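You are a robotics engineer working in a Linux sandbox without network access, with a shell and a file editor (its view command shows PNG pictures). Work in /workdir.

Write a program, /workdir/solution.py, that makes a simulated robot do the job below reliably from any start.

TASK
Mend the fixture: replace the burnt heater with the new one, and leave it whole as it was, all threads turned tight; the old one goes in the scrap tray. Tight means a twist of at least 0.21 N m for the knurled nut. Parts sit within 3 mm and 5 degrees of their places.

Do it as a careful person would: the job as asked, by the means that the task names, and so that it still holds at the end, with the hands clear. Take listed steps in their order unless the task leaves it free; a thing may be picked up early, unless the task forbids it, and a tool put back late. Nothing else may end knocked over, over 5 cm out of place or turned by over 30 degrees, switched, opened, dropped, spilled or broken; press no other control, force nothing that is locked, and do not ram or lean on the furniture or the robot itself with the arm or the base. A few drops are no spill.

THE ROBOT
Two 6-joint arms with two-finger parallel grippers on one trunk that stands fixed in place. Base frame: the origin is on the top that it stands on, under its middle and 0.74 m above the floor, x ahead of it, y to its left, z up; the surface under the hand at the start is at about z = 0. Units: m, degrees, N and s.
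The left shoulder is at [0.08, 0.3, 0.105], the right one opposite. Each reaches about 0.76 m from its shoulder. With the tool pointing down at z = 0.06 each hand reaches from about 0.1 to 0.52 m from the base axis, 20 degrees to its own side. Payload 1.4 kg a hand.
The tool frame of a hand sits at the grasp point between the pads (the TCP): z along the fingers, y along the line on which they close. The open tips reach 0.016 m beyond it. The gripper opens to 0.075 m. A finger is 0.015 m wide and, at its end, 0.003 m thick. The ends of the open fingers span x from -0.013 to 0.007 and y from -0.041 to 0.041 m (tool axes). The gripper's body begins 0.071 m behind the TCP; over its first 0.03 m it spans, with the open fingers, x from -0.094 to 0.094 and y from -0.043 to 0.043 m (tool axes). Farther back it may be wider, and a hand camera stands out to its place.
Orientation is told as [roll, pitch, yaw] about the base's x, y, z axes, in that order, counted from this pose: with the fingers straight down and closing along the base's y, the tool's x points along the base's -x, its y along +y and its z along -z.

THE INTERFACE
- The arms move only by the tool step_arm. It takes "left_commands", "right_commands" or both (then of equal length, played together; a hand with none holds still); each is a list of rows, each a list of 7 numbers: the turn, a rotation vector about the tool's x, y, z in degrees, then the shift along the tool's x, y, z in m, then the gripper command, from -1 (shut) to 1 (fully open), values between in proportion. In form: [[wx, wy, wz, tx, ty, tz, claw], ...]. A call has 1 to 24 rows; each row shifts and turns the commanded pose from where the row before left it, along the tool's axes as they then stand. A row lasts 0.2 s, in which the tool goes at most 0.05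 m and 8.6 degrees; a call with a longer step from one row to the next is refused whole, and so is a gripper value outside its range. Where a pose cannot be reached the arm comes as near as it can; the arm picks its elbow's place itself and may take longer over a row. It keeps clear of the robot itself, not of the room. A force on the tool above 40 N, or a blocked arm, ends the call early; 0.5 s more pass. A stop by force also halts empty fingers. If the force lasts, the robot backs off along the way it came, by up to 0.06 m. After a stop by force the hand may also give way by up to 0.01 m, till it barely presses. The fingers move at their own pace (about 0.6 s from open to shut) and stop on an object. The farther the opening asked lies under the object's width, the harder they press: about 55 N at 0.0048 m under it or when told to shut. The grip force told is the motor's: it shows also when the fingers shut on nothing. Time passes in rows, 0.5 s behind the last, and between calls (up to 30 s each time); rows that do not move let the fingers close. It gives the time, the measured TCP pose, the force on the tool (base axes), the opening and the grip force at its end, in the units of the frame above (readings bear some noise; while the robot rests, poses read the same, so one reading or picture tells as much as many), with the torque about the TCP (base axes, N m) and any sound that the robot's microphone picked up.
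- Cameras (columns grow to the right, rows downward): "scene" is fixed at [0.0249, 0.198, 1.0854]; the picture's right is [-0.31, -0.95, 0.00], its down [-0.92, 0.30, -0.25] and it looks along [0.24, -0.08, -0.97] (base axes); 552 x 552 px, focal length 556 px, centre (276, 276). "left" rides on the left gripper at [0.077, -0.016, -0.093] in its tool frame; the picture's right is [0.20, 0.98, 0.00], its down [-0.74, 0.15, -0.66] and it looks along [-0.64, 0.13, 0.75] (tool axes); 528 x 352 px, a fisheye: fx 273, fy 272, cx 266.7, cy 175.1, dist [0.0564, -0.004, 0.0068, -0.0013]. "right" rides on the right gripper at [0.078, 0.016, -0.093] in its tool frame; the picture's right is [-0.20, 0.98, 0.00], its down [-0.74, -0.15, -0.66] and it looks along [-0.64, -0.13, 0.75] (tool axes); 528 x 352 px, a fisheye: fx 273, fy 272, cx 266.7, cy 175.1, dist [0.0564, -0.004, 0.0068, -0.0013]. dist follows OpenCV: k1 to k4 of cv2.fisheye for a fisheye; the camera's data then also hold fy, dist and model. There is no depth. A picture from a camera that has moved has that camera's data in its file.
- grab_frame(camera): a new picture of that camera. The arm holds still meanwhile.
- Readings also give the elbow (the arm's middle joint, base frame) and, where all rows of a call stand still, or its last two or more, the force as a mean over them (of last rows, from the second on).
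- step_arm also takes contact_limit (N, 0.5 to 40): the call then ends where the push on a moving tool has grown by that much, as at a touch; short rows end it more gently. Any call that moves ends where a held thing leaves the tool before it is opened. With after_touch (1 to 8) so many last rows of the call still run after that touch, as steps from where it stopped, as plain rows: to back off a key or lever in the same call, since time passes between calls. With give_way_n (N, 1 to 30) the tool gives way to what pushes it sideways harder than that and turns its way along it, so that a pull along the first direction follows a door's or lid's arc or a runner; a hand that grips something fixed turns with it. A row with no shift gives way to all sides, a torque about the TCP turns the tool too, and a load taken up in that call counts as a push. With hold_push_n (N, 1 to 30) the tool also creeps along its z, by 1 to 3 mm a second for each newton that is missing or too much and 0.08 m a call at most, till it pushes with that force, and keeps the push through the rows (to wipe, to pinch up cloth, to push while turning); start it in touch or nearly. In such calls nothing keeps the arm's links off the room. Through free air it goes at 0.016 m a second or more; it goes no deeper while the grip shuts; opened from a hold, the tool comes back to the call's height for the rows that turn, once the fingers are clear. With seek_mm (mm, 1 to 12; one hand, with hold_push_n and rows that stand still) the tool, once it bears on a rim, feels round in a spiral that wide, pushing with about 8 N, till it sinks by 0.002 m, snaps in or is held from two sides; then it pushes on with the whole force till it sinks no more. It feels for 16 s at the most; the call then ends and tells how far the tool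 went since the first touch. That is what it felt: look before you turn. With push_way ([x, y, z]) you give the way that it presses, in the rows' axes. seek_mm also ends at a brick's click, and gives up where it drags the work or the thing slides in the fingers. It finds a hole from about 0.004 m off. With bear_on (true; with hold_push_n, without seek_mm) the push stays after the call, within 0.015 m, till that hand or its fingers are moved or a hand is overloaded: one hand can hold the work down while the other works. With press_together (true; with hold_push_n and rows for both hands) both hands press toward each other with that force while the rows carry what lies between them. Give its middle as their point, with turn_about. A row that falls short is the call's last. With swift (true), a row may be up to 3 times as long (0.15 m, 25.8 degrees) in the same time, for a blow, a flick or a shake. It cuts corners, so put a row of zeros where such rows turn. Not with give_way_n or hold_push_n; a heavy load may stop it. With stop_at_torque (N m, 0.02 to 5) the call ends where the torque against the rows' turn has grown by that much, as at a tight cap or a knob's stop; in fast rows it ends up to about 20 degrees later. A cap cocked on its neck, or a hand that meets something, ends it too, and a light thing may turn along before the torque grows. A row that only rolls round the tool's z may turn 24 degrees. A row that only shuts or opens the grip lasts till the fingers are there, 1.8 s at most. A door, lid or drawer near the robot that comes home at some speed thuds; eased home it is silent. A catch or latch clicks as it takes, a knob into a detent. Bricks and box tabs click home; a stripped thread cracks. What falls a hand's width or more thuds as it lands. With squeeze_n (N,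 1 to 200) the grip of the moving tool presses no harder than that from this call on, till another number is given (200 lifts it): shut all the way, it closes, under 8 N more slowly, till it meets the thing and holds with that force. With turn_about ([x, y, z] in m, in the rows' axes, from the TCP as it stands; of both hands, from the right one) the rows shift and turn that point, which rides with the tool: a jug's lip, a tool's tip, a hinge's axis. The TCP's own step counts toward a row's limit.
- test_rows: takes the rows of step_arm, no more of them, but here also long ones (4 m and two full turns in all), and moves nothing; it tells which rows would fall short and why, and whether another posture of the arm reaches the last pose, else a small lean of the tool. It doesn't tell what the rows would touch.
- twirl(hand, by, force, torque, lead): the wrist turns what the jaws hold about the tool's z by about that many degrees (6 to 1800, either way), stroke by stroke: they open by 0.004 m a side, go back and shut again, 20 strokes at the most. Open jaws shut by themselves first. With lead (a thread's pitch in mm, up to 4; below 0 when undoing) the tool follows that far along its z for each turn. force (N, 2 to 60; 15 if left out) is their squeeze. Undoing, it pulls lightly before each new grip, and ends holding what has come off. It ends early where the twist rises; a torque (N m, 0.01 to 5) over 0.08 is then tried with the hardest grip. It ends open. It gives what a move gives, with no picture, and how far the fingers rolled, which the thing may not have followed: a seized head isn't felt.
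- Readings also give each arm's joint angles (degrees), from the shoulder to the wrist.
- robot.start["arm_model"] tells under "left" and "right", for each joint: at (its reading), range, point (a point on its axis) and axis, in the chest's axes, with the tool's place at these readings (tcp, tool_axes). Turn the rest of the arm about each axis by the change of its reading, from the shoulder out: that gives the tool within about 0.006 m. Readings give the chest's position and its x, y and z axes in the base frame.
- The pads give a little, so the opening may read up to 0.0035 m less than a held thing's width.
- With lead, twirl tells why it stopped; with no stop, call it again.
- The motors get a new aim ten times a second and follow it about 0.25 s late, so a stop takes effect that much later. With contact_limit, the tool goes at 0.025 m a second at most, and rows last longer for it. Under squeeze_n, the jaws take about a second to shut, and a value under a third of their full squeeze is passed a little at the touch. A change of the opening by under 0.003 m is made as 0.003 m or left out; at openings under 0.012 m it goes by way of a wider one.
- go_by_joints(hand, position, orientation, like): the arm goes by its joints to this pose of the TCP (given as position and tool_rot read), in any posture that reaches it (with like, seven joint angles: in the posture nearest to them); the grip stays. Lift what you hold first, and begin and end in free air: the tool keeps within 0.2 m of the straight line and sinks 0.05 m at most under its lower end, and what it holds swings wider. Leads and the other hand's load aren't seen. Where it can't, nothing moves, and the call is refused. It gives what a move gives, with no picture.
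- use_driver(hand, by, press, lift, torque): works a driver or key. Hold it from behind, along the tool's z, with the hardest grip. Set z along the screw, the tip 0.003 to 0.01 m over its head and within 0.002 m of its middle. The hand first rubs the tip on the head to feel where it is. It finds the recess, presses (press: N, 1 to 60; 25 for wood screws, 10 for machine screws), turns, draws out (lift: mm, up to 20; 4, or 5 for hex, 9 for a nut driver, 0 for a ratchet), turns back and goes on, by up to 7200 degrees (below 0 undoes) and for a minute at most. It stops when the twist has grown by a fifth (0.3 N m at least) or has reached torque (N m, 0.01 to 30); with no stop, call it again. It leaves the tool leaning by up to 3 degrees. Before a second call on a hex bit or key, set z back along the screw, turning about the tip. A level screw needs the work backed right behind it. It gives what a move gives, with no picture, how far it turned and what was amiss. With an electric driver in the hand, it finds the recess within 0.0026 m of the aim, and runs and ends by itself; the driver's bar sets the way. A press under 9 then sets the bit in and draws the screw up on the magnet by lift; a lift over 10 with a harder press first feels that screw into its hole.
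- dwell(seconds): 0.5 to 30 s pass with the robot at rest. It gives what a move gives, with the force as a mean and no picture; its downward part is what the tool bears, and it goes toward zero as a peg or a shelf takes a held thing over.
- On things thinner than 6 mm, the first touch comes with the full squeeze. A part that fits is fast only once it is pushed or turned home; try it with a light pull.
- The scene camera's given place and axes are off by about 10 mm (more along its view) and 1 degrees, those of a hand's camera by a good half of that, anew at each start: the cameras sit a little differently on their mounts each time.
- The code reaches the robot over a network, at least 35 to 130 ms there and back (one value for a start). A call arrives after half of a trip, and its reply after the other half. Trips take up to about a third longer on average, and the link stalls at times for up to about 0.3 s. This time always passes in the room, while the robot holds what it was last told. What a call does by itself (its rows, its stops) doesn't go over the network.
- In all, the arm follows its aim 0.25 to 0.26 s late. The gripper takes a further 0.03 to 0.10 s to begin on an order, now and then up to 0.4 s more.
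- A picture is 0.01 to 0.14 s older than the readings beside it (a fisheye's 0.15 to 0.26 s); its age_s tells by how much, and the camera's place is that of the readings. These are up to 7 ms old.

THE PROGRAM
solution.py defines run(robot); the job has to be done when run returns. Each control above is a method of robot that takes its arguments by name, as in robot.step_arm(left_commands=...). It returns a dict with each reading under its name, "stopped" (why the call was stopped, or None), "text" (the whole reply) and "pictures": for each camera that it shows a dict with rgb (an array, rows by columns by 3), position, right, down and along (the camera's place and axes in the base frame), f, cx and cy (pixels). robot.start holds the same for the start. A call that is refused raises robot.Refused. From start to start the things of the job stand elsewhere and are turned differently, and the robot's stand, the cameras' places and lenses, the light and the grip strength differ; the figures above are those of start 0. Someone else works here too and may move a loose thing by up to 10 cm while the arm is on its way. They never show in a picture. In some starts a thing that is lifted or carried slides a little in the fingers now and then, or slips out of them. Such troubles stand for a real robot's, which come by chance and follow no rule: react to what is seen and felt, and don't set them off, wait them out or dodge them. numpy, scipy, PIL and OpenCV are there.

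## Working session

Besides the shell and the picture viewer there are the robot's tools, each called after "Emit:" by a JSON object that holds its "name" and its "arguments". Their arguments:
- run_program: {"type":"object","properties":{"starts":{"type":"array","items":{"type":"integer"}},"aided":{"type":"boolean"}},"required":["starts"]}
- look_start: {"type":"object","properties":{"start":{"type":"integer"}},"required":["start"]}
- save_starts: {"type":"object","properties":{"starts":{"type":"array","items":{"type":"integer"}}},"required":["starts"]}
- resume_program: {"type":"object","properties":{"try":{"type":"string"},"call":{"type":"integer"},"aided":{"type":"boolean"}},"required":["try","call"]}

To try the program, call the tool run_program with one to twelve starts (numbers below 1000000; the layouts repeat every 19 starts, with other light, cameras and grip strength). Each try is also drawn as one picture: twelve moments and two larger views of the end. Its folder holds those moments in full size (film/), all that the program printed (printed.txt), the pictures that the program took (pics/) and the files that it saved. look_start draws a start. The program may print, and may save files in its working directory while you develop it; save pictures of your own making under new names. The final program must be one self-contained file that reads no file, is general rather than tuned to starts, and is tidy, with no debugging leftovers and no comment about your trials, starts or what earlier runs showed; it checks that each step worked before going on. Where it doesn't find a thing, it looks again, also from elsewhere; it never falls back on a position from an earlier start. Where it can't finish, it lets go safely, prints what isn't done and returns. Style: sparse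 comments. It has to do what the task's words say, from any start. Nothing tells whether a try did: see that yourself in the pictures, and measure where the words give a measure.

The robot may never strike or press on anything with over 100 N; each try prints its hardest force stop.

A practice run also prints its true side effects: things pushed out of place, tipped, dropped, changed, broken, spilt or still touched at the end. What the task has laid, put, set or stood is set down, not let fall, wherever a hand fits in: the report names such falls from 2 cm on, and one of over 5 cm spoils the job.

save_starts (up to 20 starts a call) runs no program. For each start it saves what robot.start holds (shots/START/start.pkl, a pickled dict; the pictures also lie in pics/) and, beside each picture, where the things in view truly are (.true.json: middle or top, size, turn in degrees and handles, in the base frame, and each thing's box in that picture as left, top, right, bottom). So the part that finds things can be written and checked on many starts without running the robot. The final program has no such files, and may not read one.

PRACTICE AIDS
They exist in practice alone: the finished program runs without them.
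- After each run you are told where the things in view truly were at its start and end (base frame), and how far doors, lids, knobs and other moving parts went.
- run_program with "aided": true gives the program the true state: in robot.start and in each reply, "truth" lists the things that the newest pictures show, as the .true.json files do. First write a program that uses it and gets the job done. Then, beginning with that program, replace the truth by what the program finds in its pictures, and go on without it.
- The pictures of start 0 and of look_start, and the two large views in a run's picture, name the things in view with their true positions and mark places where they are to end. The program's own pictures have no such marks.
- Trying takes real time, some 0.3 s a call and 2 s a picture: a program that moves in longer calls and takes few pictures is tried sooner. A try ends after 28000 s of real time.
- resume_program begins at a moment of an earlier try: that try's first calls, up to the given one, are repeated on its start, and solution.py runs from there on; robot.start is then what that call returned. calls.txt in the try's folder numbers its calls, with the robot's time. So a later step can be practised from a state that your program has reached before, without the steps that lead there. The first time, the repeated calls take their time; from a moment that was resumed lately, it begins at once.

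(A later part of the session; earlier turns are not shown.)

```bash
cd /workdir && wc -l src/*.py && ls runs | tail -15
```

```text
  271 src/arm.py
   77 src/belief.py
  236 src/cell.py
   74 src/find.py
  357 src/geo.py
  357 src/job.py
   15 src/main.py
   76 src/parts.py
   88 src/room.py
 1551 total
023_start40
024_start40
025_start40
026_start65
026_start67
026_start68
026_start69
026_start70
026_start71
026_start72
026_start73
026_start74
026_start75
026_start76
026_start77
```

```bash
cd /workdir && cat src/job.py
```

```text
# Handling parts

NEAR = 0.03
GUESSES = np.array([[0, 0], [0, 0], [1.4, 0], [-1.4, 0], [0, 1.2], [0, -1.2]]) * MM


class Handler(Cell):
    def reaches(self, arm, place, height):
        bearing, distance, z, _ = arm.polar(place)
        return distance < REACH and arm.lean(arm.upright(bearing, distance, z + height, 45 * DEG)) < 1.5 * DEG

    def server(self, part):
        """The arm that works at a part's seat."""
        main, seat = self.nearest(self.fixture.pose), self.fixture.pose @ part.seat
        return main if main.polar(seat)[1] < 0.39 else self.nearest(seat)

    def plan_grasp(self, arm, part):
        """The part's pose in the tool's frame for the easiest grasp; long parts are best taken as before."""
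        place = self.pose_of(part)
        self.chart(self.fixture if part in self.seated else part)
        scores = []
        for twist in np.arange(0, 2 * np.pi - 0.01, part.period or 15 * DEG):
            hold = inv(pose(UP * part.grasp, yaw=twist) @ FLIP)
            tool = place @ inv(hold)
            score = self.room.ease(arm, tool[None, :3, 3], yaw_of(tool), part.size[1] + 0.02)[0]
            if part.hold is not None and part.period > np.pi / 2 and norm(turn_of(inv(hold) @ part.hold)) < 1:
                score += 0.015
            scores.append((score - 0.01 * (arm.lean(raised(tool, NEAR)) / DEG - 1).clip(0) if score > -np.inf else score, hold))
        score, hold = max(scores, key=lambda item: item[0])
        if score == -np.inf:
            raise Trouble(f"the {part.name} is out of reach")
        return hold

    def approach(self, arm, part):
        """Brings the open fingers round a part, and tells how they will hold it."""
        def goal(back=0):
            return self.pose_of(part) @ pose(UP * back) @ inv(hold)

        if not arm.ready:
            self.sight_in(arm)
        hold = self.plan_grasp(arm, part)
        arm.opening = WIDEST
        self.travel(arm, goal())
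        self.sight(arm, part)
        arm.move(goal(NEAR))
        self.sight(arm, part)
        arm.grip(part.size[1] + 0.017)
        arm.settle(goal(NEAR), MM)
        arm.move(goal(), 0.008)
        self.sight(arm, part)
        arm.settle(goal(), 0.7 * MM)
        return hold

    def close(self, arm, part):
        arm.grip(0)
        if not arm.holds(part):
            raise Mishap(f"the fingers missed the {part.name}")

    def lift(self, arm, part, hold):
        """Takes a gripped part off its seat or the table."""
        entry = part.entry if part in self.seated else 0
        (self.seated if part in self.seated else self.standing).remove(part)
        arm.load, part.hold, part.first_hold, part.fitted = part, hold, None, False
        start = arm.tool()
        arm.move(raised(start, entry + 0.012), 0.005, free=False)
        arm.move(raised(start, entry + 0.02), 0.005)
        self.look(arm)

    def take(self, arm, part):
        hold = self.approach(arm, part)
        self.close(arm, part)
        arm.relax()
        self.lift(arm, part, pose(apply(inv(arm.tool()), self.pose_of(part)[:3, 3]) * [1, 0, 1], hold[:3, :3]))

    def fetch(self, arm, part):
        """Gets a part into this hand, by way of the table if only the other one reaches it."""
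        for _ in range(4):
            if arm.load is part:
                return
            if self.other(arm).load is part:
                self.park(self.other(arm), True)
            elif part in self.seated:
                self.take(self.server(part), part)
            else:
                self.take(arm if self.reaches(arm, part.pose, part.grasp + NEAR) else self.nearest(part.pose), part)
        raise Mishap(f"the {part.name} doesn't get to the {arm.name} hand")

    def let_go(self, arm, place=None):
        part = arm.load
        arm.relax()
        arm.load = None
        if place is None:
            self.seated.append(part)
            part.fitted = True
        else:
            self.stand(part, place)
        arm.grip(part.size[1] + 0.015)
        arm.move(raised(arm.tool(), NEAR), 0.008)
        arm.grip(WIDEST)

    def set_down(self, arm, place):
        """Lowers the load till it stands at a place."""
        part = arm.load
        self.travel(arm, place @ inv(part.hold))
        arm.move(raised(place @ inv(part.hold), NEAR))
        self.look(arm)
        goal = place @ inv(part.hold)
        arm.move(raised(goal, 0.008), 0.008)
        arm.settle(raised(goal, 0.008), 1.5 * MM)
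        for depth in np.arange(4, 17, 3) * MM:
            arm.move(raised(goal, -depth), 0.004, free=False)
            if arm.tool()[2, 3] > goal[2, 3] - depth + 2.5 * MM:
                break
        landed = arm.tool() @ part.hold
        if landed[2, 3] > place[2, 3] + 0.008:
            self.room.block(place[:3, 3])
            raise Mishap(f"something lies under the {part.name}")
        self.let_go(arm, pose([*landed[:2, 3], place[2, 3]], yaw=yaw_of(landed)))
        self.sight(arm, part)

    def park(self, arm, shared=False):
        part = arm.load
        self.review()
        self.chart()
        for tool in self.room.spots(arm, part, self.other(arm), shared):
            if arm.lean(raised(tool, NEAR)) < DEG:
                twist = yaw_of(FLIP @ part.hold)
                return self.set_down(arm, pose([*tool[:2, 3], 0], yaw=yaw_of(tool) + twist))
        raise Trouble(f"there is no room to put the {part.name} down")

    def insert(self, arm):
        """Lowers the load into its seat, or a nut onto its stud."""
        part = arm.load
        twists = np.arange(0, 2 * np.pi - 0.01, part.period or 15 * DEG)
        rolls = [arm.polar(self.fixture.pose @ part.seat @ pose(yaw=twist) @ inv(part.hold))[3] for twist in twists]
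        if part in self.nuts:
            twist = twists[np.argmin(np.abs(np.array(rolls) - 95 * DEG))]
        else:
            twist = 0 if part.period > np.pi / 2 and abs(rolls[0]) < 108 * DEG else twists[np.argmin(np.abs(rolls))]
        part.sits = part.seat = part.seat @ pose(yaw=twist)
        offset = np.zeros(3)

        def goal(height):
            return pose(offset + UP * height) @ self.fixture.pose @ part.seat @ inv(part.hold)

        def height():
            return (inv(self.fixture.pose @ part.seat) @ arm.tool() @ part.hold)[2, 3]

        weight = (1, 1, 0.3, 0.02, 0.02, 0.02 + 0.3 * part.size[0])
        self.travel(arm, goal(0))
        self.look(arm)
        arm.settle(at_height(goal(0), TRAVEL), MM, weight)
        for guess in GUESSES:
            arm.move(goal(part.entry + 0.014), 0.012)
            self.look(arm)
            offset = arm.tool()[:3, :2] @ guess
            arm.move(goal(part.entry + 0.004), 0.005)
            arm.settle(goal(part.entry + 0.004), weight=weight)
            self.look(arm)
            arm.settle(goal(part.entry + 0.004), weight=weight)
            drag = np.zeros(3)
            for _ in range(4):
                arm.move(pose(drag) @ goal(part.entry - 0.006), 0.003, free=False)
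                if height() < part.entry - 1.8 * MM:
                    if part in self.nuts:
                        return
                    arm.move(pose(drag / 2) @ goal(-0.005), 0.003, free=False)
                    if height() < 0.004:
                        return
                drag += (goal(0) - arm.tool())[:3, 3] * [1.2, 1.2, 0]
            arm.move(goal(part.entry + 0.008), 0.004, free=False)
        self.park(arm)
        raise Mishap(f"the {part.name} doesn't go in")

    def recover(self):
        """Gets the working hand clear after a mishap, and finds what it has lost."""
        for arm in self.arms:
            if arm.out:
                arm.grip(0 if arm.load else max(arm.opening, arm.gap + 0.015))
                lost = arm.load if arm.load and not arm.holds(arm.load) else None
                if lost:
                    fall = arm.tool() @ lost.hold
                    arm.load = None
                    self.stand(lost, pose([*fall[:2, 3], 0], yaw=yaw_of(fall)), 40, 30)
                self.rise(arm)
                if lost:
                    arm.grip(WIDEST)
                    if norm((fall - self.fixture.pose @ lost.seat)[:2, 3]) > 0.05 or not self.perched(arm, lost):
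                        self.hunt([lost])


# The job

LEAD = 1.25 * MM / (2 * np.pi)
THREAD = 7.4 * MM
STROKE = 114 * DEG
TIGHT = 0.4


class Job(Handler):
    def over(self, nut):
        return raised(self.pose_of(nut), nut.grasp)

    def regrip(self, arm, nut, roll, look):
        """Takes a new hold on a nut at one end of the wrist's stroke; tells the wrist's own friction."""
        arm.grip(nut.size[1] + 0.015)
        arm.roll(self.over(nut), roll)
        friction = abs(arm.twist)
        if look:
            self.sight(arm, nut)
        arm.settle(arm.upright(*arm.polar(self.over(nut))[:3], roll), 1.2 * MM)
        self.close(arm, nut)
        return friction

    def spin(self, arm, nut, roll, bias):
        """Turns the gripped nut, following its thread with a light pull or push."""
        start = arm.polar(arm.tool())[3]
        arm.roll(raised(self.over(nut), bias), roll, (roll - start) * LEAD, free=False)
        nut.sits = raised(nut.sits, (arm.polar(arm.tool())[3] - start) * LEAD)

    def caught(self, arm):
        """Tells by a light pull whether the gripped nut is on its thread; if so, the pull is let go."""
        aim, z = arm.aim, arm.tool()[2, 3]
        arm.move(raised(arm.tool(), 0.014), 0.004, free=False)
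        if arm.tool()[2, 3] - z > 0.005:
            return False
        arm.send([aim])
        return True

    def take(self, arm, part):
        (self.unscrew if part in self.nuts and part in self.seated else super().take)(arm, part)

    def unscrew(self, arm, nut):
        self.approach(arm, nut)
        for stroke in range(20):
            self.regrip(arm, nut, -STROKE, stroke % 3 == 0)
            hold = pose(UP * (arm.tool()[2, 3] - nut.sits[2, 3])) @ FLIP
            self.spin(arm, nut, STROKE, 0)
            nut.sits = raised(nut.seat, min(nut.rise(), THREAD))
            if nut.rise() > THREAD / 2 and not self.caught(arm):
                return self.lift(arm, nut, hold)
        raise Trouble("a nut doesn't come off")

    def start_thread(self, arm, nut):
        self.insert(arm)
        nut.sits = raised(nut.seat, THREAD)
        start = arm.polar(arm.tool())[3]
        arm.roll(at_height(self.fixture.pose @ nut.seat, arm.tool()[2, 3] - 0.003), -STROKE, -MM, free=False)
        if not self.caught(arm):
            raise Mishap("the nut's thread hasn't caught")
        nut.sits = raised(nut.seat, THREAD - (start + STROKE) * LEAD)
        self.let_go(arm)

    def run_down(self, arm, nut):
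        """Turns a nut till it is tight. The bar rocks on the heat sink, so the first one only goes to its place."""
        alone = any(other not in self.seated for other in self.nuts)
        self.approach(arm, nut)
        for stroke in range(18):
            friction, roll = self.regrip(arm, nut, STROKE, stroke % 3 == 0), STROKE
            while roll > 5 * DEG - STROKE:
                slack = nut.rise() if alone else sum(other.rise() for other in self.nuts) - 0.6 * MM
                roll = max(roll - max(slack / LEAD, 15 * DEG), -STROKE)
                self.spin(arm, nut, roll, -MM if slack > 0.5 * MM else 0)
                if arm.twist > friction + TIGHT or nut.rise() < (0.1 * MM if alone else -3 * MM):
                    tight = arm.twist > friction + TIGHT
                    arm.relax()
                    arm.grip(nut.size[1] + 0.015)
                    arm.move(raised(arm.tool(), NEAR), 0.008)
                    return tight or alone
        return False

    def take_off(self, part):
        arm = self.server(part)
        if part in self.seated:
            self.take(arm, part)
        if arm.load:
            self.park(arm)

    def scrapped(self, part):
        return part in self.standing and (np.abs(apply(inv(self.tray.pose), part.pose[:3, 3])) < self.tray.size / 2 - 0.015)[:2].all()

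    def scrap(self, part):
        arm = self.server(part)
        if not self.reaches(arm, self.tray.pose, part.grasp + 2 * NEAR):
            arm = self.nearest(self.tray.pose)
        if not self.scrapped(part):
            self.fetch(arm, part)
            self.travel(arm, arm.upright(*arm.polar(self.tray.pose)[:3], 0))
            self.sight(arm, self.tray)
            options = [raised(self.tray.pose, TRAY_FLOOR) @ pose(yaw=k * np.pi / 2) for k in range(4)]
            self.set_down(arm, min(options, key=lambda option: abs(arm.polar(option @ inv(part.hold))[3])))
        self.travel(arm, arm.upright(*arm.polar(self.tray.pose)[:3], 0))
        self.sight(arm, self.tray)
        self.sight(arm, part)
        if not self.scrapped(part):
            raise Mishap(f"the {part.name} isn't in the tray")

    def confirm(self, arm, part):
        """Checks that a part sits in its place; one look is enough unless it leaves a doubt."""
        fit = self.check_seat(arm, part)
        if fit.found > 0.2 and part.at_home(fit.view):
            return
        if not self.perched(arm, part):
            self.seated.remove(part)
            self.stand(part, at_height(self.fixture.pose @ part.seat, 0), 40, 30)
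            self.hunt([part])
        elif part.at_home(part.sits):
            part.sits, part.fitted = part.seat, True
            return
        raise Mishap(f"the {part.name} doesn't sit right")

    def put_in(self, part):
        arm = self.server(part)
        if part not in self.seated or not part.fitted:
            self.fetch(arm, part)
            self.insert(arm)
            self.let_go(arm)
        self.confirm(arm, part)

    def screw_on(self, nut):
        arm = self.server(nut)
        if not nut.fitted:
            self.fetch(arm, nut)
            self.start_thread(arm, nut)
        if not self.run_down(arm, nut):
            raise Trouble("a nut doesn't get tight")
        if nut.rise() > 3 * MM:
            self.unscrew(arm, nut)
            raise Mishap("the nut jams on its thread")
        self.confirm(arm, nut)

    def steps(self):
        return [
            ("find the things", self.survey),
            *((f"take off the {part.name}", self.take_off, part) for part in (*self.nuts, self.bar, self.sink)),
            ("scrap the burnt heater", self.scrap, self.old),
            *((f"put in the {part.name}", self.put_in, part) for part in (self.new, self.sink, self.bar)),
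            *(("screw on a nut", self.screw_on, nut) for nut in self.nuts),
            ("tighten the first nut", self.screw_on, self.nuts[0]),
            ("clear the hands", self.retire),
        ]

    def retire(self):
        for arm in self.arms:
            if arm.load:
                self.park(arm)
            self.withdraw(arm)

    def persist(self, action, *parts):
        for attempt in range(8):
            try:
                if attempt:
                    self.recover()
                return action(*parts)
            except Mishap as mishap:
                print("Trying again:", mishap)
        raise Trouble("too many mishaps")
```

```bash
cd /workdir && cat src/arm.py src/cell.py
```

```text
# Arms

TRAVEL = 0.16
WIDEST = 0.075
LIMIT_MARGIN = 1.7 * DEG
FRICTION = np.array([0.3, 0.2, 0.92, 0.68, 0.7, 0.52]) * DEG
SAG = np.array([0, -0.17, -0.15, 0, 0, 0]) * DEG
BACKLASH = np.array([0.18, 0.05, 0.04, 0.1, 0.13, 0.09]) * DEG
JERK = 0.12 * DEG
SUBSETS = [list(s) for n in range(1, 7) for s in itertools.combinations(range(6), n)]


def fingers(gap, eye_y):
    """The fingers' outline and bulk in the tool's frame, for a camera at that y."""
    shape = prism(oblong(76, 130, -31), -120, -57, "")
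    for side in (-1, 1):
        def spot(x, y, z):
            return [x, side * (y + gap / MM / 2), z]

        near = [1, 0, 0]
        edges = line(spot(5.6, 3.2, 14.7), spot(5.6, 7.4, -9.2), near, near) + line(spot(5.6, 8.5, -12.4), spot(5.6, 22.9, -47.3), near, near)
        if gap / 2 - side * eye_y > 0.012:
            edges += line(spot(-9.8, -0.2, 11.9), spot(-44.6, 1.8, -27.4), near, near) + line(spot(4.9, 0.3, 16.4), spot(-7.2, -0.3, 14.2), near, near)
        shape += Shape(edges)
        slices = [[spot(x, y, z) for x in (5.6, far) for y in (0, out)] for z, far, out in ((16, -8, 3), (-10.5, -29, 7.7), (-49, -63, 23.7), (-90, -63, 25))]
        shape += hull(slices[0] + slices[1]) + hull(slices[1] + slices[2] + slices[3])
    return shape


class Arm:
    """Moves one arm in joint space, making up for its friction and for the errors of its readings."""

    def __init__(self, robot, side):
        start = robot.start
        model = start["arm_model"][side]
        chest = pose(start["chest position"], np.transpose(start["chest axes"]))
        self.robot, self.name = robot, side
        self.used = [i for i, axis in enumerate(model["axis"]) if norm(axis) > 0.5]
        self.zero = np.array(model["at"])[self.used] * DEG
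        self.low, self.high = np.array(model["range"])[self.used].T * DEG + [[LIMIT_MARGIN], [-LIMIT_MARGIN]]
        self.pivots = apply(chest, model["point"])[self.used]
        axes = np.array(model["axis"])[self.used] @ chest[:3, :3].T
        self.axes = axes / norm(axes, axis=1)[:, None]
        self.rest = chest @ pose(model["tcp"], np.transpose(model["tool_axes"]))
        self.base = self.pivots[0, :2]
        self.offset, self.drift, self.stand, self.wrist = np.zeros(6), np.zeros(6), np.eye(4), np.eye(4)
        self.q, self.moved = self.zero, np.zeros(6)
        self.motor = self.aim = self.q
        self.stickiness, self.last_way = np.full(6, 0.92), np.zeros(6)
        self.opening, self.gap, self.twist = WIDEST, start[side + "_finger_gap"], 0.0
        self.mount = self.told_mount = inv(self.rest) @ Picture(start["pictures"][side]).pose
        self.load, self.ready, self.out, self.knocks = None, False, False, 0
        self.inward = -np.sign(self.base[1])
        self.corridor = np.clip(self.polar(self.rest)[1] - 0.07, 0.175, 0.27)

    def chain(self, q):
        """The tool's pose, and each joint's pivot and axis."""
        T, pivots, axes = np.eye(4), [], []
        for pivot, axis, angle in zip(self.pivots, self.axes, q - self.zero):
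            pivots.append(T[:3, :3] @ pivot + T[:3, 3])
            axes.append(T[:3, :3] @ axis)
            R = turn(axis * angle)
            T[:3, 3] += T[:3, :3] @ (pivot - R @ pivot)
            T[:3, :3] = T[:3, :3] @ R
        return T @ self.rest, np.array(pivots), np.array(axes)

    def invert(self, goal, q, low=-np.inf, high=np.inf):
        """Joint angles for a pose of the chain; at a joint's limit the tool leans."""
        weight = np.array([1, 1, 1, 0.01, 0.01, 0.01])
        for _ in range(40):
            T, pivots, axes = self.chain(q)
            miss = weight * np.r_[goal[:3, 3] - T[:3, 3], turn_of(goal @ inv(T))]
            J = (weight * np.c_[np.cross(axes, T[:3, 3] - pivots), axes]).T
            step, free = np.zeros(6), np.ones(6, bool)
            for _ in range(3):
                A = J[:, free]
                step[free] = np.linalg.solve(A.T @ A + 1e-7 * np.eye(free.sum()), A.T @ (miss - J[:, ~free] @ step[~free]))
                step *= min(1, 0.3 / max(np.abs(step).max(), 1e-9))
                allowed = np.clip(q + step, low, high) - q
                blocked = np.abs(allowed - step) > 1e-9
                step, free = allowed, free & ~blocked
                if not blocked.any() or not free.any():
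                    break
            q = q + step
            if np.abs(step).max() < 1e-5:
                break
        return q

    def solve(self, goal, q):
        """Joint readings for a true pose."""
        error = self.offset + self.drift
        return self.invert(inv(self.stand) @ goal @ inv(self.wrist), q + error, self.low + error, self.high + error) - error

    def tool(self, q=None):
        return self.stand @ self.chain((self.q if q is None else q) + self.offset + self.drift)[0] @ self.wrist

    def lean(self, goal):
        """By what angle the tool would miss an upright pose."""
        bearing, distance, z, roll = self.polar(goal)
        q = self.zero
        for share in (0.5, 1):
            q = self.solve(self.upright(bearing * share, distance, z, roll * share), q)
        shift, spin = np.split(nudge_of(inv(goal) @ self.tool(q)), 2)
        return norm(spin) + norm(shift) / 0.05

    def camera(self):
        return self.tool() @ self.mount

    def sway(self, point):
        """How a point that rides on the camera moves with each unknown."""
        T, pivots, axes = self.chain(self.q + self.offset + self.drift)
        axes = axes @ self.stand[:3, :3].T
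        joints = np.c_[np.cross(axes, point - apply(self.stand, pivots)), axes].T
        return np.c_[joints, joints, rigid_sway(point - [*self.base, 0]), np.r_[(self.stand @ T)[:3, :3], np.zeros((3, 3))]]

    def correct(self, change):
        offset, drift, stand, wrist = np.split(change, [6, 12, 18])
        foot = pose([*self.base, 0])
        self.offset, self.drift = self.offset + offset, self.drift + drift
        self.stand, self.wrist = foot @ nudge(stand) @ inv(foot) @ self.stand, self.wrist @ pose(wrist)

    def polar(self, T):
        """Bearing and distance from the arm's base, height, and the tool's yaw from that bearing."""
        x, y = T[:2, 3] - self.base
        bearing = np.arctan2(y, x)
        return np.array([bearing, np.hypot(x, y), T[2, 3], wrap(yaw_of(T) - bearing)])

    def upright(self, bearing, distance, z, roll):
        return pose([*(self.base + distance * np.array([np.cos(bearing), np.sin(bearing)])), z], yaw=bearing + roll) @ FLIP

    def note(self, told, seed):
        """Takes in a reading of the tool's pose; each link trails its motor by the backlash."""
        self.motor = self.invert(told, seed)
        q = np.clip(self.q, self.motor - BACKLASH, self.motor + BACKLASH)
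        self.moved, self.q = self.moved + np.abs(q - self.q), q

    def band(self, q):
        """How far each joint's aim has to lead its motor before that moves."""
        return self.stickiness * (FRICTION + np.eye(6)[1] * 2.9 * DEG * self.polar(self.chain(q)[0])[1])

    def send(self, aims, hold=2, swift=False):
        """Plays joint aims as rows."""
        rows, last, claw = [], self.chain(self.aim)[0], 2 * self.opening / WIDEST - 1
        for aim in aims:
            T = self.chain(aim)[0]
            shift, spin = np.split(nudge_of(inv(last) @ T), 2)
            n = int(max(norm(spin) / ((20 if swift else 8.3) * DEG), norm(shift) / 0.048)) + 1
            rows += [np.r_[spin / n / DEG, shift / n @ turn(spin * i / n), claw] for i in range(n)]
            last, self.aim, self.last_way = T, aim, np.zeros(6)
        rows += [np.r_[np.zeros(6), claw]] * hold
        for chunk in np.array_split(np.array(rows), (len(rows) + 23) // 24):
            reply = self.robot.step_arm(**{self.name + "_commands": chunk.tolist()}, swift=swift)
            axes = Rotation.from_euler("xyz", reply[self.name + "_tool_rot"], degrees=True).as_matrix()
            self.note(pose(reply[self.name + "_position"], axes) @ FLIP, np.array(reply[self.name + "_joint angles"])[self.used] * DEG)
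            self.gap, self.twist = reply[self.name + "_finger_gap"], reply[self.name + "_torque"][2]
            if reply["stopped"] or "out of reach" in reply["text"]:
                self.aim = self.motor
                self.knocks += "force" in (reply["stopped"] or "")
                if self.knocks > 3:
                    self.knocks = 0
                    raise Trouble(f"the {self.name} hand keeps meeting something")
                raise Mishap(reply["stopped"] or "out of reach")

    def follow(self, path, free=True, gentle=False, swift=False):
        """Follows joint angles. In free air, where the motors come to rest tells their friction and where their aim is."""
        before, lag_before, way_before = self.motor, self.aim - self.motor - SAG, self.last_way
        anchor, aim, way, aims = self.q, self.aim, np.zeros(6), []
        for q in path:
            moves = np.abs(q - anchor) > 0.06 * DEG
            now = np.where(moves, np.sign(q - anchor), way)
            self.q, way = np.where(now != way, anchor, self.q), now
            lead = way * (self.band(q) + BACKLASH) + SAG
            if gentle and not aims:
                aims.append(np.where(moves, anchor + lead, aim))
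            aim, anchor = np.where(moves, q + lead, aim), np.where(moves, q, anchor)
            aims.append(aim)
        self.send(aims, swift=swift)
        if free:
            band, lag = self.band(self.q), self.aim - self.motor - SAG
            slid = (way != 0) & (np.abs(self.motor - before) > 0.08 * DEG)
            if norm(self.motor - before) < 3 * DEG:
                ratio = np.clip(way * (lag - lag_before) / (2 * band), 0.7, 1.3)
                self.stickiness = np.clip(self.stickiness * np.where(slid & (way == -way_before), ratio**0.2, 1), 0.6, 1.4)
            self.last_way, most = way * slid, 0.25 * DEG + 0.1 * norm(self.motor - before)
            self.aim = self.aim + np.clip(np.where(slid, 0.7 * (way * band - lag), np.clip(lag, -1.2 * band, 1.2 * band) - lag), -most, most)

    def trace(self, goals):
        path = [self.q]
        for goal in goals:
            path.append(self.solve(goal, path[-1]))
        return path[1:]

    def move(self, goal, step=0.025, free=True):
        """Goes in a straight line, slowing at the end."""
        start = self.tool()
        change = nudge_of(inv(start) @ goal)
        n = int(max(norm(change[:3]) / step, norm(change[3:]) / (7.5 * DEG))) + 1
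        shares = [*np.arange(1, n) / n, 1 - 0.3 / n, 1]
        self.follow(self.trace(start @ nudge(change * s) for s in shares), free, gentle=step < 0.015)

    def swing(self, goal):
        """Goes round the base to an upright pose, drawn in if the way is long."""
        stops = [self.polar(self.tool()), self.polar(goal)]
        if abs(stops[1][0] - stops[0][0]) > 15 * DEG:
            stops[1:1] = [np.minimum(stop, [np.inf, self.corridor, np.inf, np.inf]) for stop in stops]
        path = stops[:1]
        for start, end in zip(stops, stops[1:]):
            bearing, distance, z, roll = end - start
            n = max(norm([bearing * end[1], distance, z]) / 0.035, abs(bearing + roll) / (7.8 * DEG), abs(roll) / (12 * DEG))
            path += list(np.linspace(start, end, int(np.ceil(n)) + 1)[1:])
        path.insert(-1, 0.3 * path[-2:][0] + 0.7 * path[-1])
        self.follow(self.trace(self.upright(*stop) for stop in path[1:]))

    def roll(self, place, roll, rise=0.0, free=True):
        """Turns the upright tool about the plumb line through a place."""
        start = self.polar(place)
        start[3] = self.polar(self.tool())[3]
        change = np.array([0, 0, rise, roll - start[3]])
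        n = int(abs(change[3]) / (15 * DEG)) + 1
        shares = [0.3 / n, *np.arange(1, n) / n, 1 - 0.3 / n, 1]
        self.follow(self.trace(self.upright(*(start + change * s)) for s in shares), free, swift=True)

    def settle(self, goal, tolerance=0.3 * MM, weight=(1, 1, 0.5, 0.03, 0.03, 0.03)):
        """Trims the pose with those joints whose jerks cost the least."""
        goal = self.tool(self.solve(goal, self.q))
        for _ in range(4):
            T = self.tool()
            miss = np.r_[goal[:3, 3] - T[:3, 3], turn_of(goal @ inv(T))] * weight
            J = self.sway(T[:3, 3])[:, :6] * np.array(weight)[:, None]
            jerks = (JERK * norm(J, axis=0)) ** 2
            best, least = None, miss @ miss - (0.1 * MM) ** 2
            for subset in SUBSETS:
                change = np.zeros(6)
                change[subset] = np.linalg.lstsq(J[:, subset], miss, rcond=None)[0]
                change = np.clip(self.q + change, np.minimum(self.low, self.q), np.maximum(self.high, self.q)) - self.q
                cost = norm(miss - J @ change) ** 2 + 0.5 * jerks[subset].sum()
                if cost < least:
                    best, least = change, cost
            if best is None or norm(miss) < tolerance:
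                break
            self.follow([self.q + best], gentle=True)

    def relax(self):
        self.send([self.motor + SAG])

    def grip(self, opening):
        self.opening = min(opening, WIDEST)
        self.send([], hold=1)

    def holds(self, part):
        return abs(self.gap - part.size[1]) < 0.004

    def grab(self):
        picture = Picture(self.robot.grab_frame(camera=self.name)["pictures"][self.name])
        self.note(picture.pose @ inv(self.told_mount), self.motor)
        return picture

    def find_mount(self):
        """Finds where the camera really sits from how it sees the fingers."""
        sights = []
        for opening in (0.015, 0.03, 0.055, WIDEST):
            self.grip(opening)
            sights.append((self.grab(), self.gap))
        mount = self.told_mount
        for slack in (spread(7, 0.6), spread(1.5, 0.6)):
            shapes = [Sight(picture, Shape(fingers(gap, mount[1, 3]).edges)) for picture, gap in sights]
            fit = match(shapes, pose(inv(mount)[:3, 3], self.told_mount[:3, :3].T), slack)
            mount = inv(fit.view)
        if fit.found > 0.6:
            self.mount = mount
        return fit.found > 0.6
# Seeing and going

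TABLE = lattice(np.arange(0.02, 0.52, 0.004), np.arange(-0.72, 0.72, 0.004), [0])


class Cell:
    """The arms and cameras, and what they know of the things."""

    def __init__(self, robot):
        self.arms, self.scene = [Arm(robot, "left"), Arm(robot, "right")], Overview(robot)
        self.belief, self.room = Belief(), Room()
        self.fixture, self.tray = make_fixture(), make_tray()
        self.nuts, self.bar, self.sink = [make_nut(post) for post in POSTS], make_bar(), make_sink()
        self.old, self.new = make_heater("burnt heater", "dark"), make_heater("new heater", "copper")
        self.seated, self.standing = [self.old, self.sink, self.bar, *self.nuts], []
        self.belief.reset(self.scene, SCENE_SPREAD)
        for arm in self.arms:
            self.belief.reset(arm, ARM_SPREAD)

    def other(self, arm):
        return self.arms[arm is self.arms[0]]

    def nearest(self, place):
        return min(self.arms, key=lambda arm: norm(arm.base - place[:2, 3]))

    def pose_of(self, part):
        return self.fixture.pose @ part.sits if part in self.seated else part.pose

    def shape_of(self, thing, without=None):
        parts = self.seated if thing is self.fixture else []
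        return sum((part.shape.moved(part.sits) for part in parts if part is not without), thing.shape)

    def stand(self, thing, place, shift=4, angle=3):
        thing.pose = place
        self.belief.reset(thing, [shift * MM, shift * MM, angle * DEG])
        if thing not in self.standing:
            self.standing.append(thing)

    def screen(self, eye, thing):
        """What may hide a thing, in the camera's frame."""
        others = [other for other in self.standing if other not in (thing, self.tray)]
        bulk = sum((self.shape_of(other, thing).bulk().moved(other.pose) for other in others), Shape()).moved(inv(eye.camera()))
        if eye in self.arms:
            bulk += fingers(eye.gap, eye.mount[1, 3]).bulk(MM).moved(inv(eye.mount))
            if eye.load not in (None, thing):
                bulk += eye.load.shape.bulk(2 * MM).moved(inv(eye.mount) @ eye.load.hold)
        return bulk

    def observe(self, eye, picture, thing):
        """Corrects the belief by a thing, if that shows about where it should."""
        guess, slack, _ = self.belief.expect(eye, thing)
        sight = Sight(picture, self.shape_of(thing), self.screen(eye, thing))
        fit = match([sight], guess, slack)
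        if thing is self.fixture:
            seen = fit.found > 0.38 and fit.length > 60
        else:
            solid = picture.shows("bare", apply(fit.view, thing.core)).mean() < 0.07
            seen = fit.found > 0.34 and fit.length > 15 and solid and tint(sight, thing, fit.view) > 0.3
        if seen:
            self.belief.update(eye, thing, fit)
            thing.sure = True
        return seen

    def haunts(self, thing):
        """Where to look: a thing that has moved stands near its last place, on table that was bare before."""
        free = np.ones(len(TABLE), bool)
        if thing.sure:
            distance = norm(TABLE - thing.pose[:3, 3], axis=1)
            free = (distance < thing.size[1]) | (distance < 0.25) & self.room.seen_bare(TABLE)
        for other in self.standing:
            if other not in (thing, self.tray):
                free &= (np.abs(apply(inv(other.pose), TABLE)) > other.size / 2 + 0.008)[:, :2].any(1)
        return TABLE[free]

    def discover(self, eye, picture, thing):
        shape, screen = self.shape_of(thing), self.screen(eye, thing)
        like, place, fit = search(picture, eye.camera(), thing, shape, screen, self.haunts(thing))
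        if like < (0.38 if eye is self.scene else 0.44) or norm(place[:2, 3] - self.nearest(place).base) > 0.5:
            return False
        twist = 0 if thing.pose is None else yaw_of(thing.pose) - yaw_of(place)
        twist = pose(yaw=twist - wrap(twist, thing.period) if thing.period else twist)
        if thing is not self.fixture or thing.pose is None:
            self.stand(thing, place @ twist, 100, 20)
        guess, slack, _ = self.belief.expect(eye, thing)
        self.belief.update(eye, thing, Fit([Sight(picture, shape, screen)], guess, slack, fit.view @ twist, (2, 2)))
        thing.sure |= thing is self.fixture
        return True

    def look(self, arm):
        self.belief.age(arm)
        picture = arm.grab()
        if arm.load:
            self.check_hold(arm, picture)
        picture.anchored = self.fixture in self.standing and self.observe(arm, picture, self.fixture)
        if picture.anchored or arm.ready:
            self.room.carve(picture, arm.camera())
        return picture

    def check_hold(self, arm, picture):
        """Measures how the load sits between the fingers, where it may slide down and swivel."""
        part = arm.load
        if not arm.holds(part):
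            raise Mishap(f"the {part.name} isn't held")
        sights = [Sight(picture, part.shape, fingers(arm.gap, arm.mount[1, 3]).bulk(MM).moved(inv(arm.mount)))]
        hold, play = (part.hold, 2) if part.first_hold is None else (part.first_hold, 0.6)
        lever = rigid_sway(-UP * part.grasp) @ np.kron(np.eye(2), hold[:3, :3].T)
        slacks = [spread((play, 0.3, slide), (0.4, swivel if part.period else 0.7, 0.4)) for slide, swivel in ((0.8, 1), (6, 4))]
        fit = likeliest(sights, [(inv(arm.mount) @ hold, lever @ slack @ lever.T) for slack in slacks], 0.05)
        if fit.found > 0.3:
            part.hold = arm.mount @ fit.view
            if part.first_hold is None:
                part.first_hold = part.hold

    def on_fixture(self, arm, picture, part):
        """A sight of a part, in the fixture's frame."""
        return Sight(picture, part.shape, self.screen(arm, part), inv(arm.camera()) @ self.fixture.pose)

    def check_seat(self, arm, part):
        """Fits a part about where it should sit on the fixture."""
        tilt = 1 if part.period else 0.05
        options = [(part.sits, spread(1, 0.7 * tilt)), (part.sits, spread((2, 2, 5), 3 * tilt))]
        return likeliest([self.on_fixture(arm, self.look(arm), part)], options, 0.15)

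    def perched(self, arm, part):
        """Looks from three sides whether a fallen part lies on the fixture, and how."""
        sights, over = [], arm.polar(self.fixture.pose @ part.seat)
        for roll in (0, 70, -70):
            self.travel(arm, arm.upright(over[0], np.clip(over[1], 0.19, 0.33), TRAVEL, roll * DEG))
            sights.append(self.on_fixture(arm, self.look(arm), part))
        fit = rummage(sights, part, part.seat)
        clear = fit.view[2, 3] > part.seat[2, 3] - 0.012 and fit.view[2, 2] > 0.8
        if not clear or fit.found < 0.3 or fit.length < 50 or np.mean([tint(sight, part, fit.view) for sight in sights]) < 0.6:
            return False
        if part in self.standing:
            self.standing.remove(part)
            self.seated.append(part)
        part.sits, part.fitted = fit.view, False
        return True

    def sight(self, arm, thing):
        """Looks at a thing; a loose one that has been moved is looked for."""
        picture = self.look(arm)
        if thing in self.seated:
            if not picture.anchored and self.belief.vagueness(arm, self.fixture) > 3.5 * MM:
                raise Mishap("the fixture doesn't show")
            return
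        self.belief.doubt(thing, 2, 2)
        if not self.observe(arm, picture, thing):
            if not self.discover(arm, picture, thing):
                self.hunt([thing])
            raise Mishap(f"the {thing.name} wasn't where expected")

    def lookouts(self, last):
        """Pictures from one place after another, beginning over a thing's last place."""
        known = next((place for place in (last, self.fixture.pose) if place is not None), np.eye(4))
        first = self.nearest(known)
        if last is not None:
            arm = next((arm for arm in self.arms if arm.out and arm.polar(last)[1] < 0.46), first)
            bearing, distance = arm.polar(last)[:2]
            for roll in (0, 90, -90):
                self.travel(arm, arm.upright(bearing, np.clip(distance, 0.19, 0.33), TRAVEL, roll * DEG))
                yield arm, self.look(arm)
        yield self.scene, self.scene.grab()
        for arm in (first, self.other(first)):
            for bearing, roll in ((0, 0), (0, -50), (50, 0), (50, 50)):
                self.travel(arm, arm.upright(bearing * DEG * arm.inward, min(0.22, arm.corridor), TRAVEL, roll * DEG * arm.inward))
                yield arm, self.look(arm)
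                if roll == 0:
                    yield self.scene, self.scene.grab()

    def hunt(self, things):
        for _ in range(2):
            for eye, picture in self.lookouts(things[0].pose):
                things = [thing for thing in things if not self.discover(eye, picture, thing)]
                if not things:
                    return
            for thing in things:
                thing.sure = False
        raise Trouble("can't find the " + " or the ".join(thing.name for thing in things))

    def rise(self, arm):
        tool = arm.tool()
        if tool[2, 3] < TRAVEL - 0.012:
            arm.move(pose([*tool[:2, 3], TRAVEL], yaw=yaw_of(tool)) @ FLIP)

    def withdraw(self, arm):
        if arm.out:
            self.rise(arm)
            arm.swing(arm.upright(0, min(0.24, arm.corridor), TRAVEL, 0))
            arm.out = False

    def travel(self, arm, goal):
        """Goes to stand high over a pose, with the other arm out of the way."""
        self.withdraw(self.other(arm))
        arm.out = True
        self.rise(arm)
        arm.swing(at_height(goal, TRAVEL))

    def sight_in(self, arm):
        """Finds the errors of an arm's camera and joints."""
        for roll in (40, -40, 0):
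            self.travel(arm, arm.upright(10 * DEG * arm.inward, min(0.23, arm.corridor), TRAVEL, roll * DEG * arm.inward))
            if arm.find_mount():
                break
        else:
            raise Trouble(f"the {arm.name} camera doesn't see its fingers")
        views = 0
        for back, roll in ((0.04, 0), (0.03, 55), (0.03, -55), (0.1, 0), (0, 80), (0, -80)):
            bearing, distance = arm.polar(self.fixture.pose)[:2]
            self.travel(arm, arm.upright(bearing, np.clip(distance - back, 0.19, 0.33), TRAVEL, roll * DEG))
            picture = self.look(arm)
            views += picture.anchored or self.discover(arm, picture, self.fixture)
            if views == 3:
                break
        if views < 2:
            raise Trouble(f"the {arm.name} camera doesn't find the fixture")
        arm.ready = True

    def survey(self):
        picture = self.scene.grab()
        if not self.discover(self.scene, picture, self.fixture):
            self.hunt([self.fixture])
        missing = [thing for thing in (self.tray, self.new) if not self.discover(self.scene, picture, thing)]
        self.sight_in(self.nearest(self.fixture.pose))
        self.room.carve(picture, self.scene.camera())
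        if missing:
            self.hunt(missing)

    def review(self):
        picture = self.scene.grab()
        self.observe(self.scene, picture, self.fixture)
        self.room.carve(picture, self.scene.camera())

    def chart(self, *ignored):
        things = [(thing, (self.shape_of(thing), thing.pose)) for thing in self.standing]
        self.room.chart([item for thing, item in things if thing not in ignored], [item for thing, item in things if thing in ignored])
```

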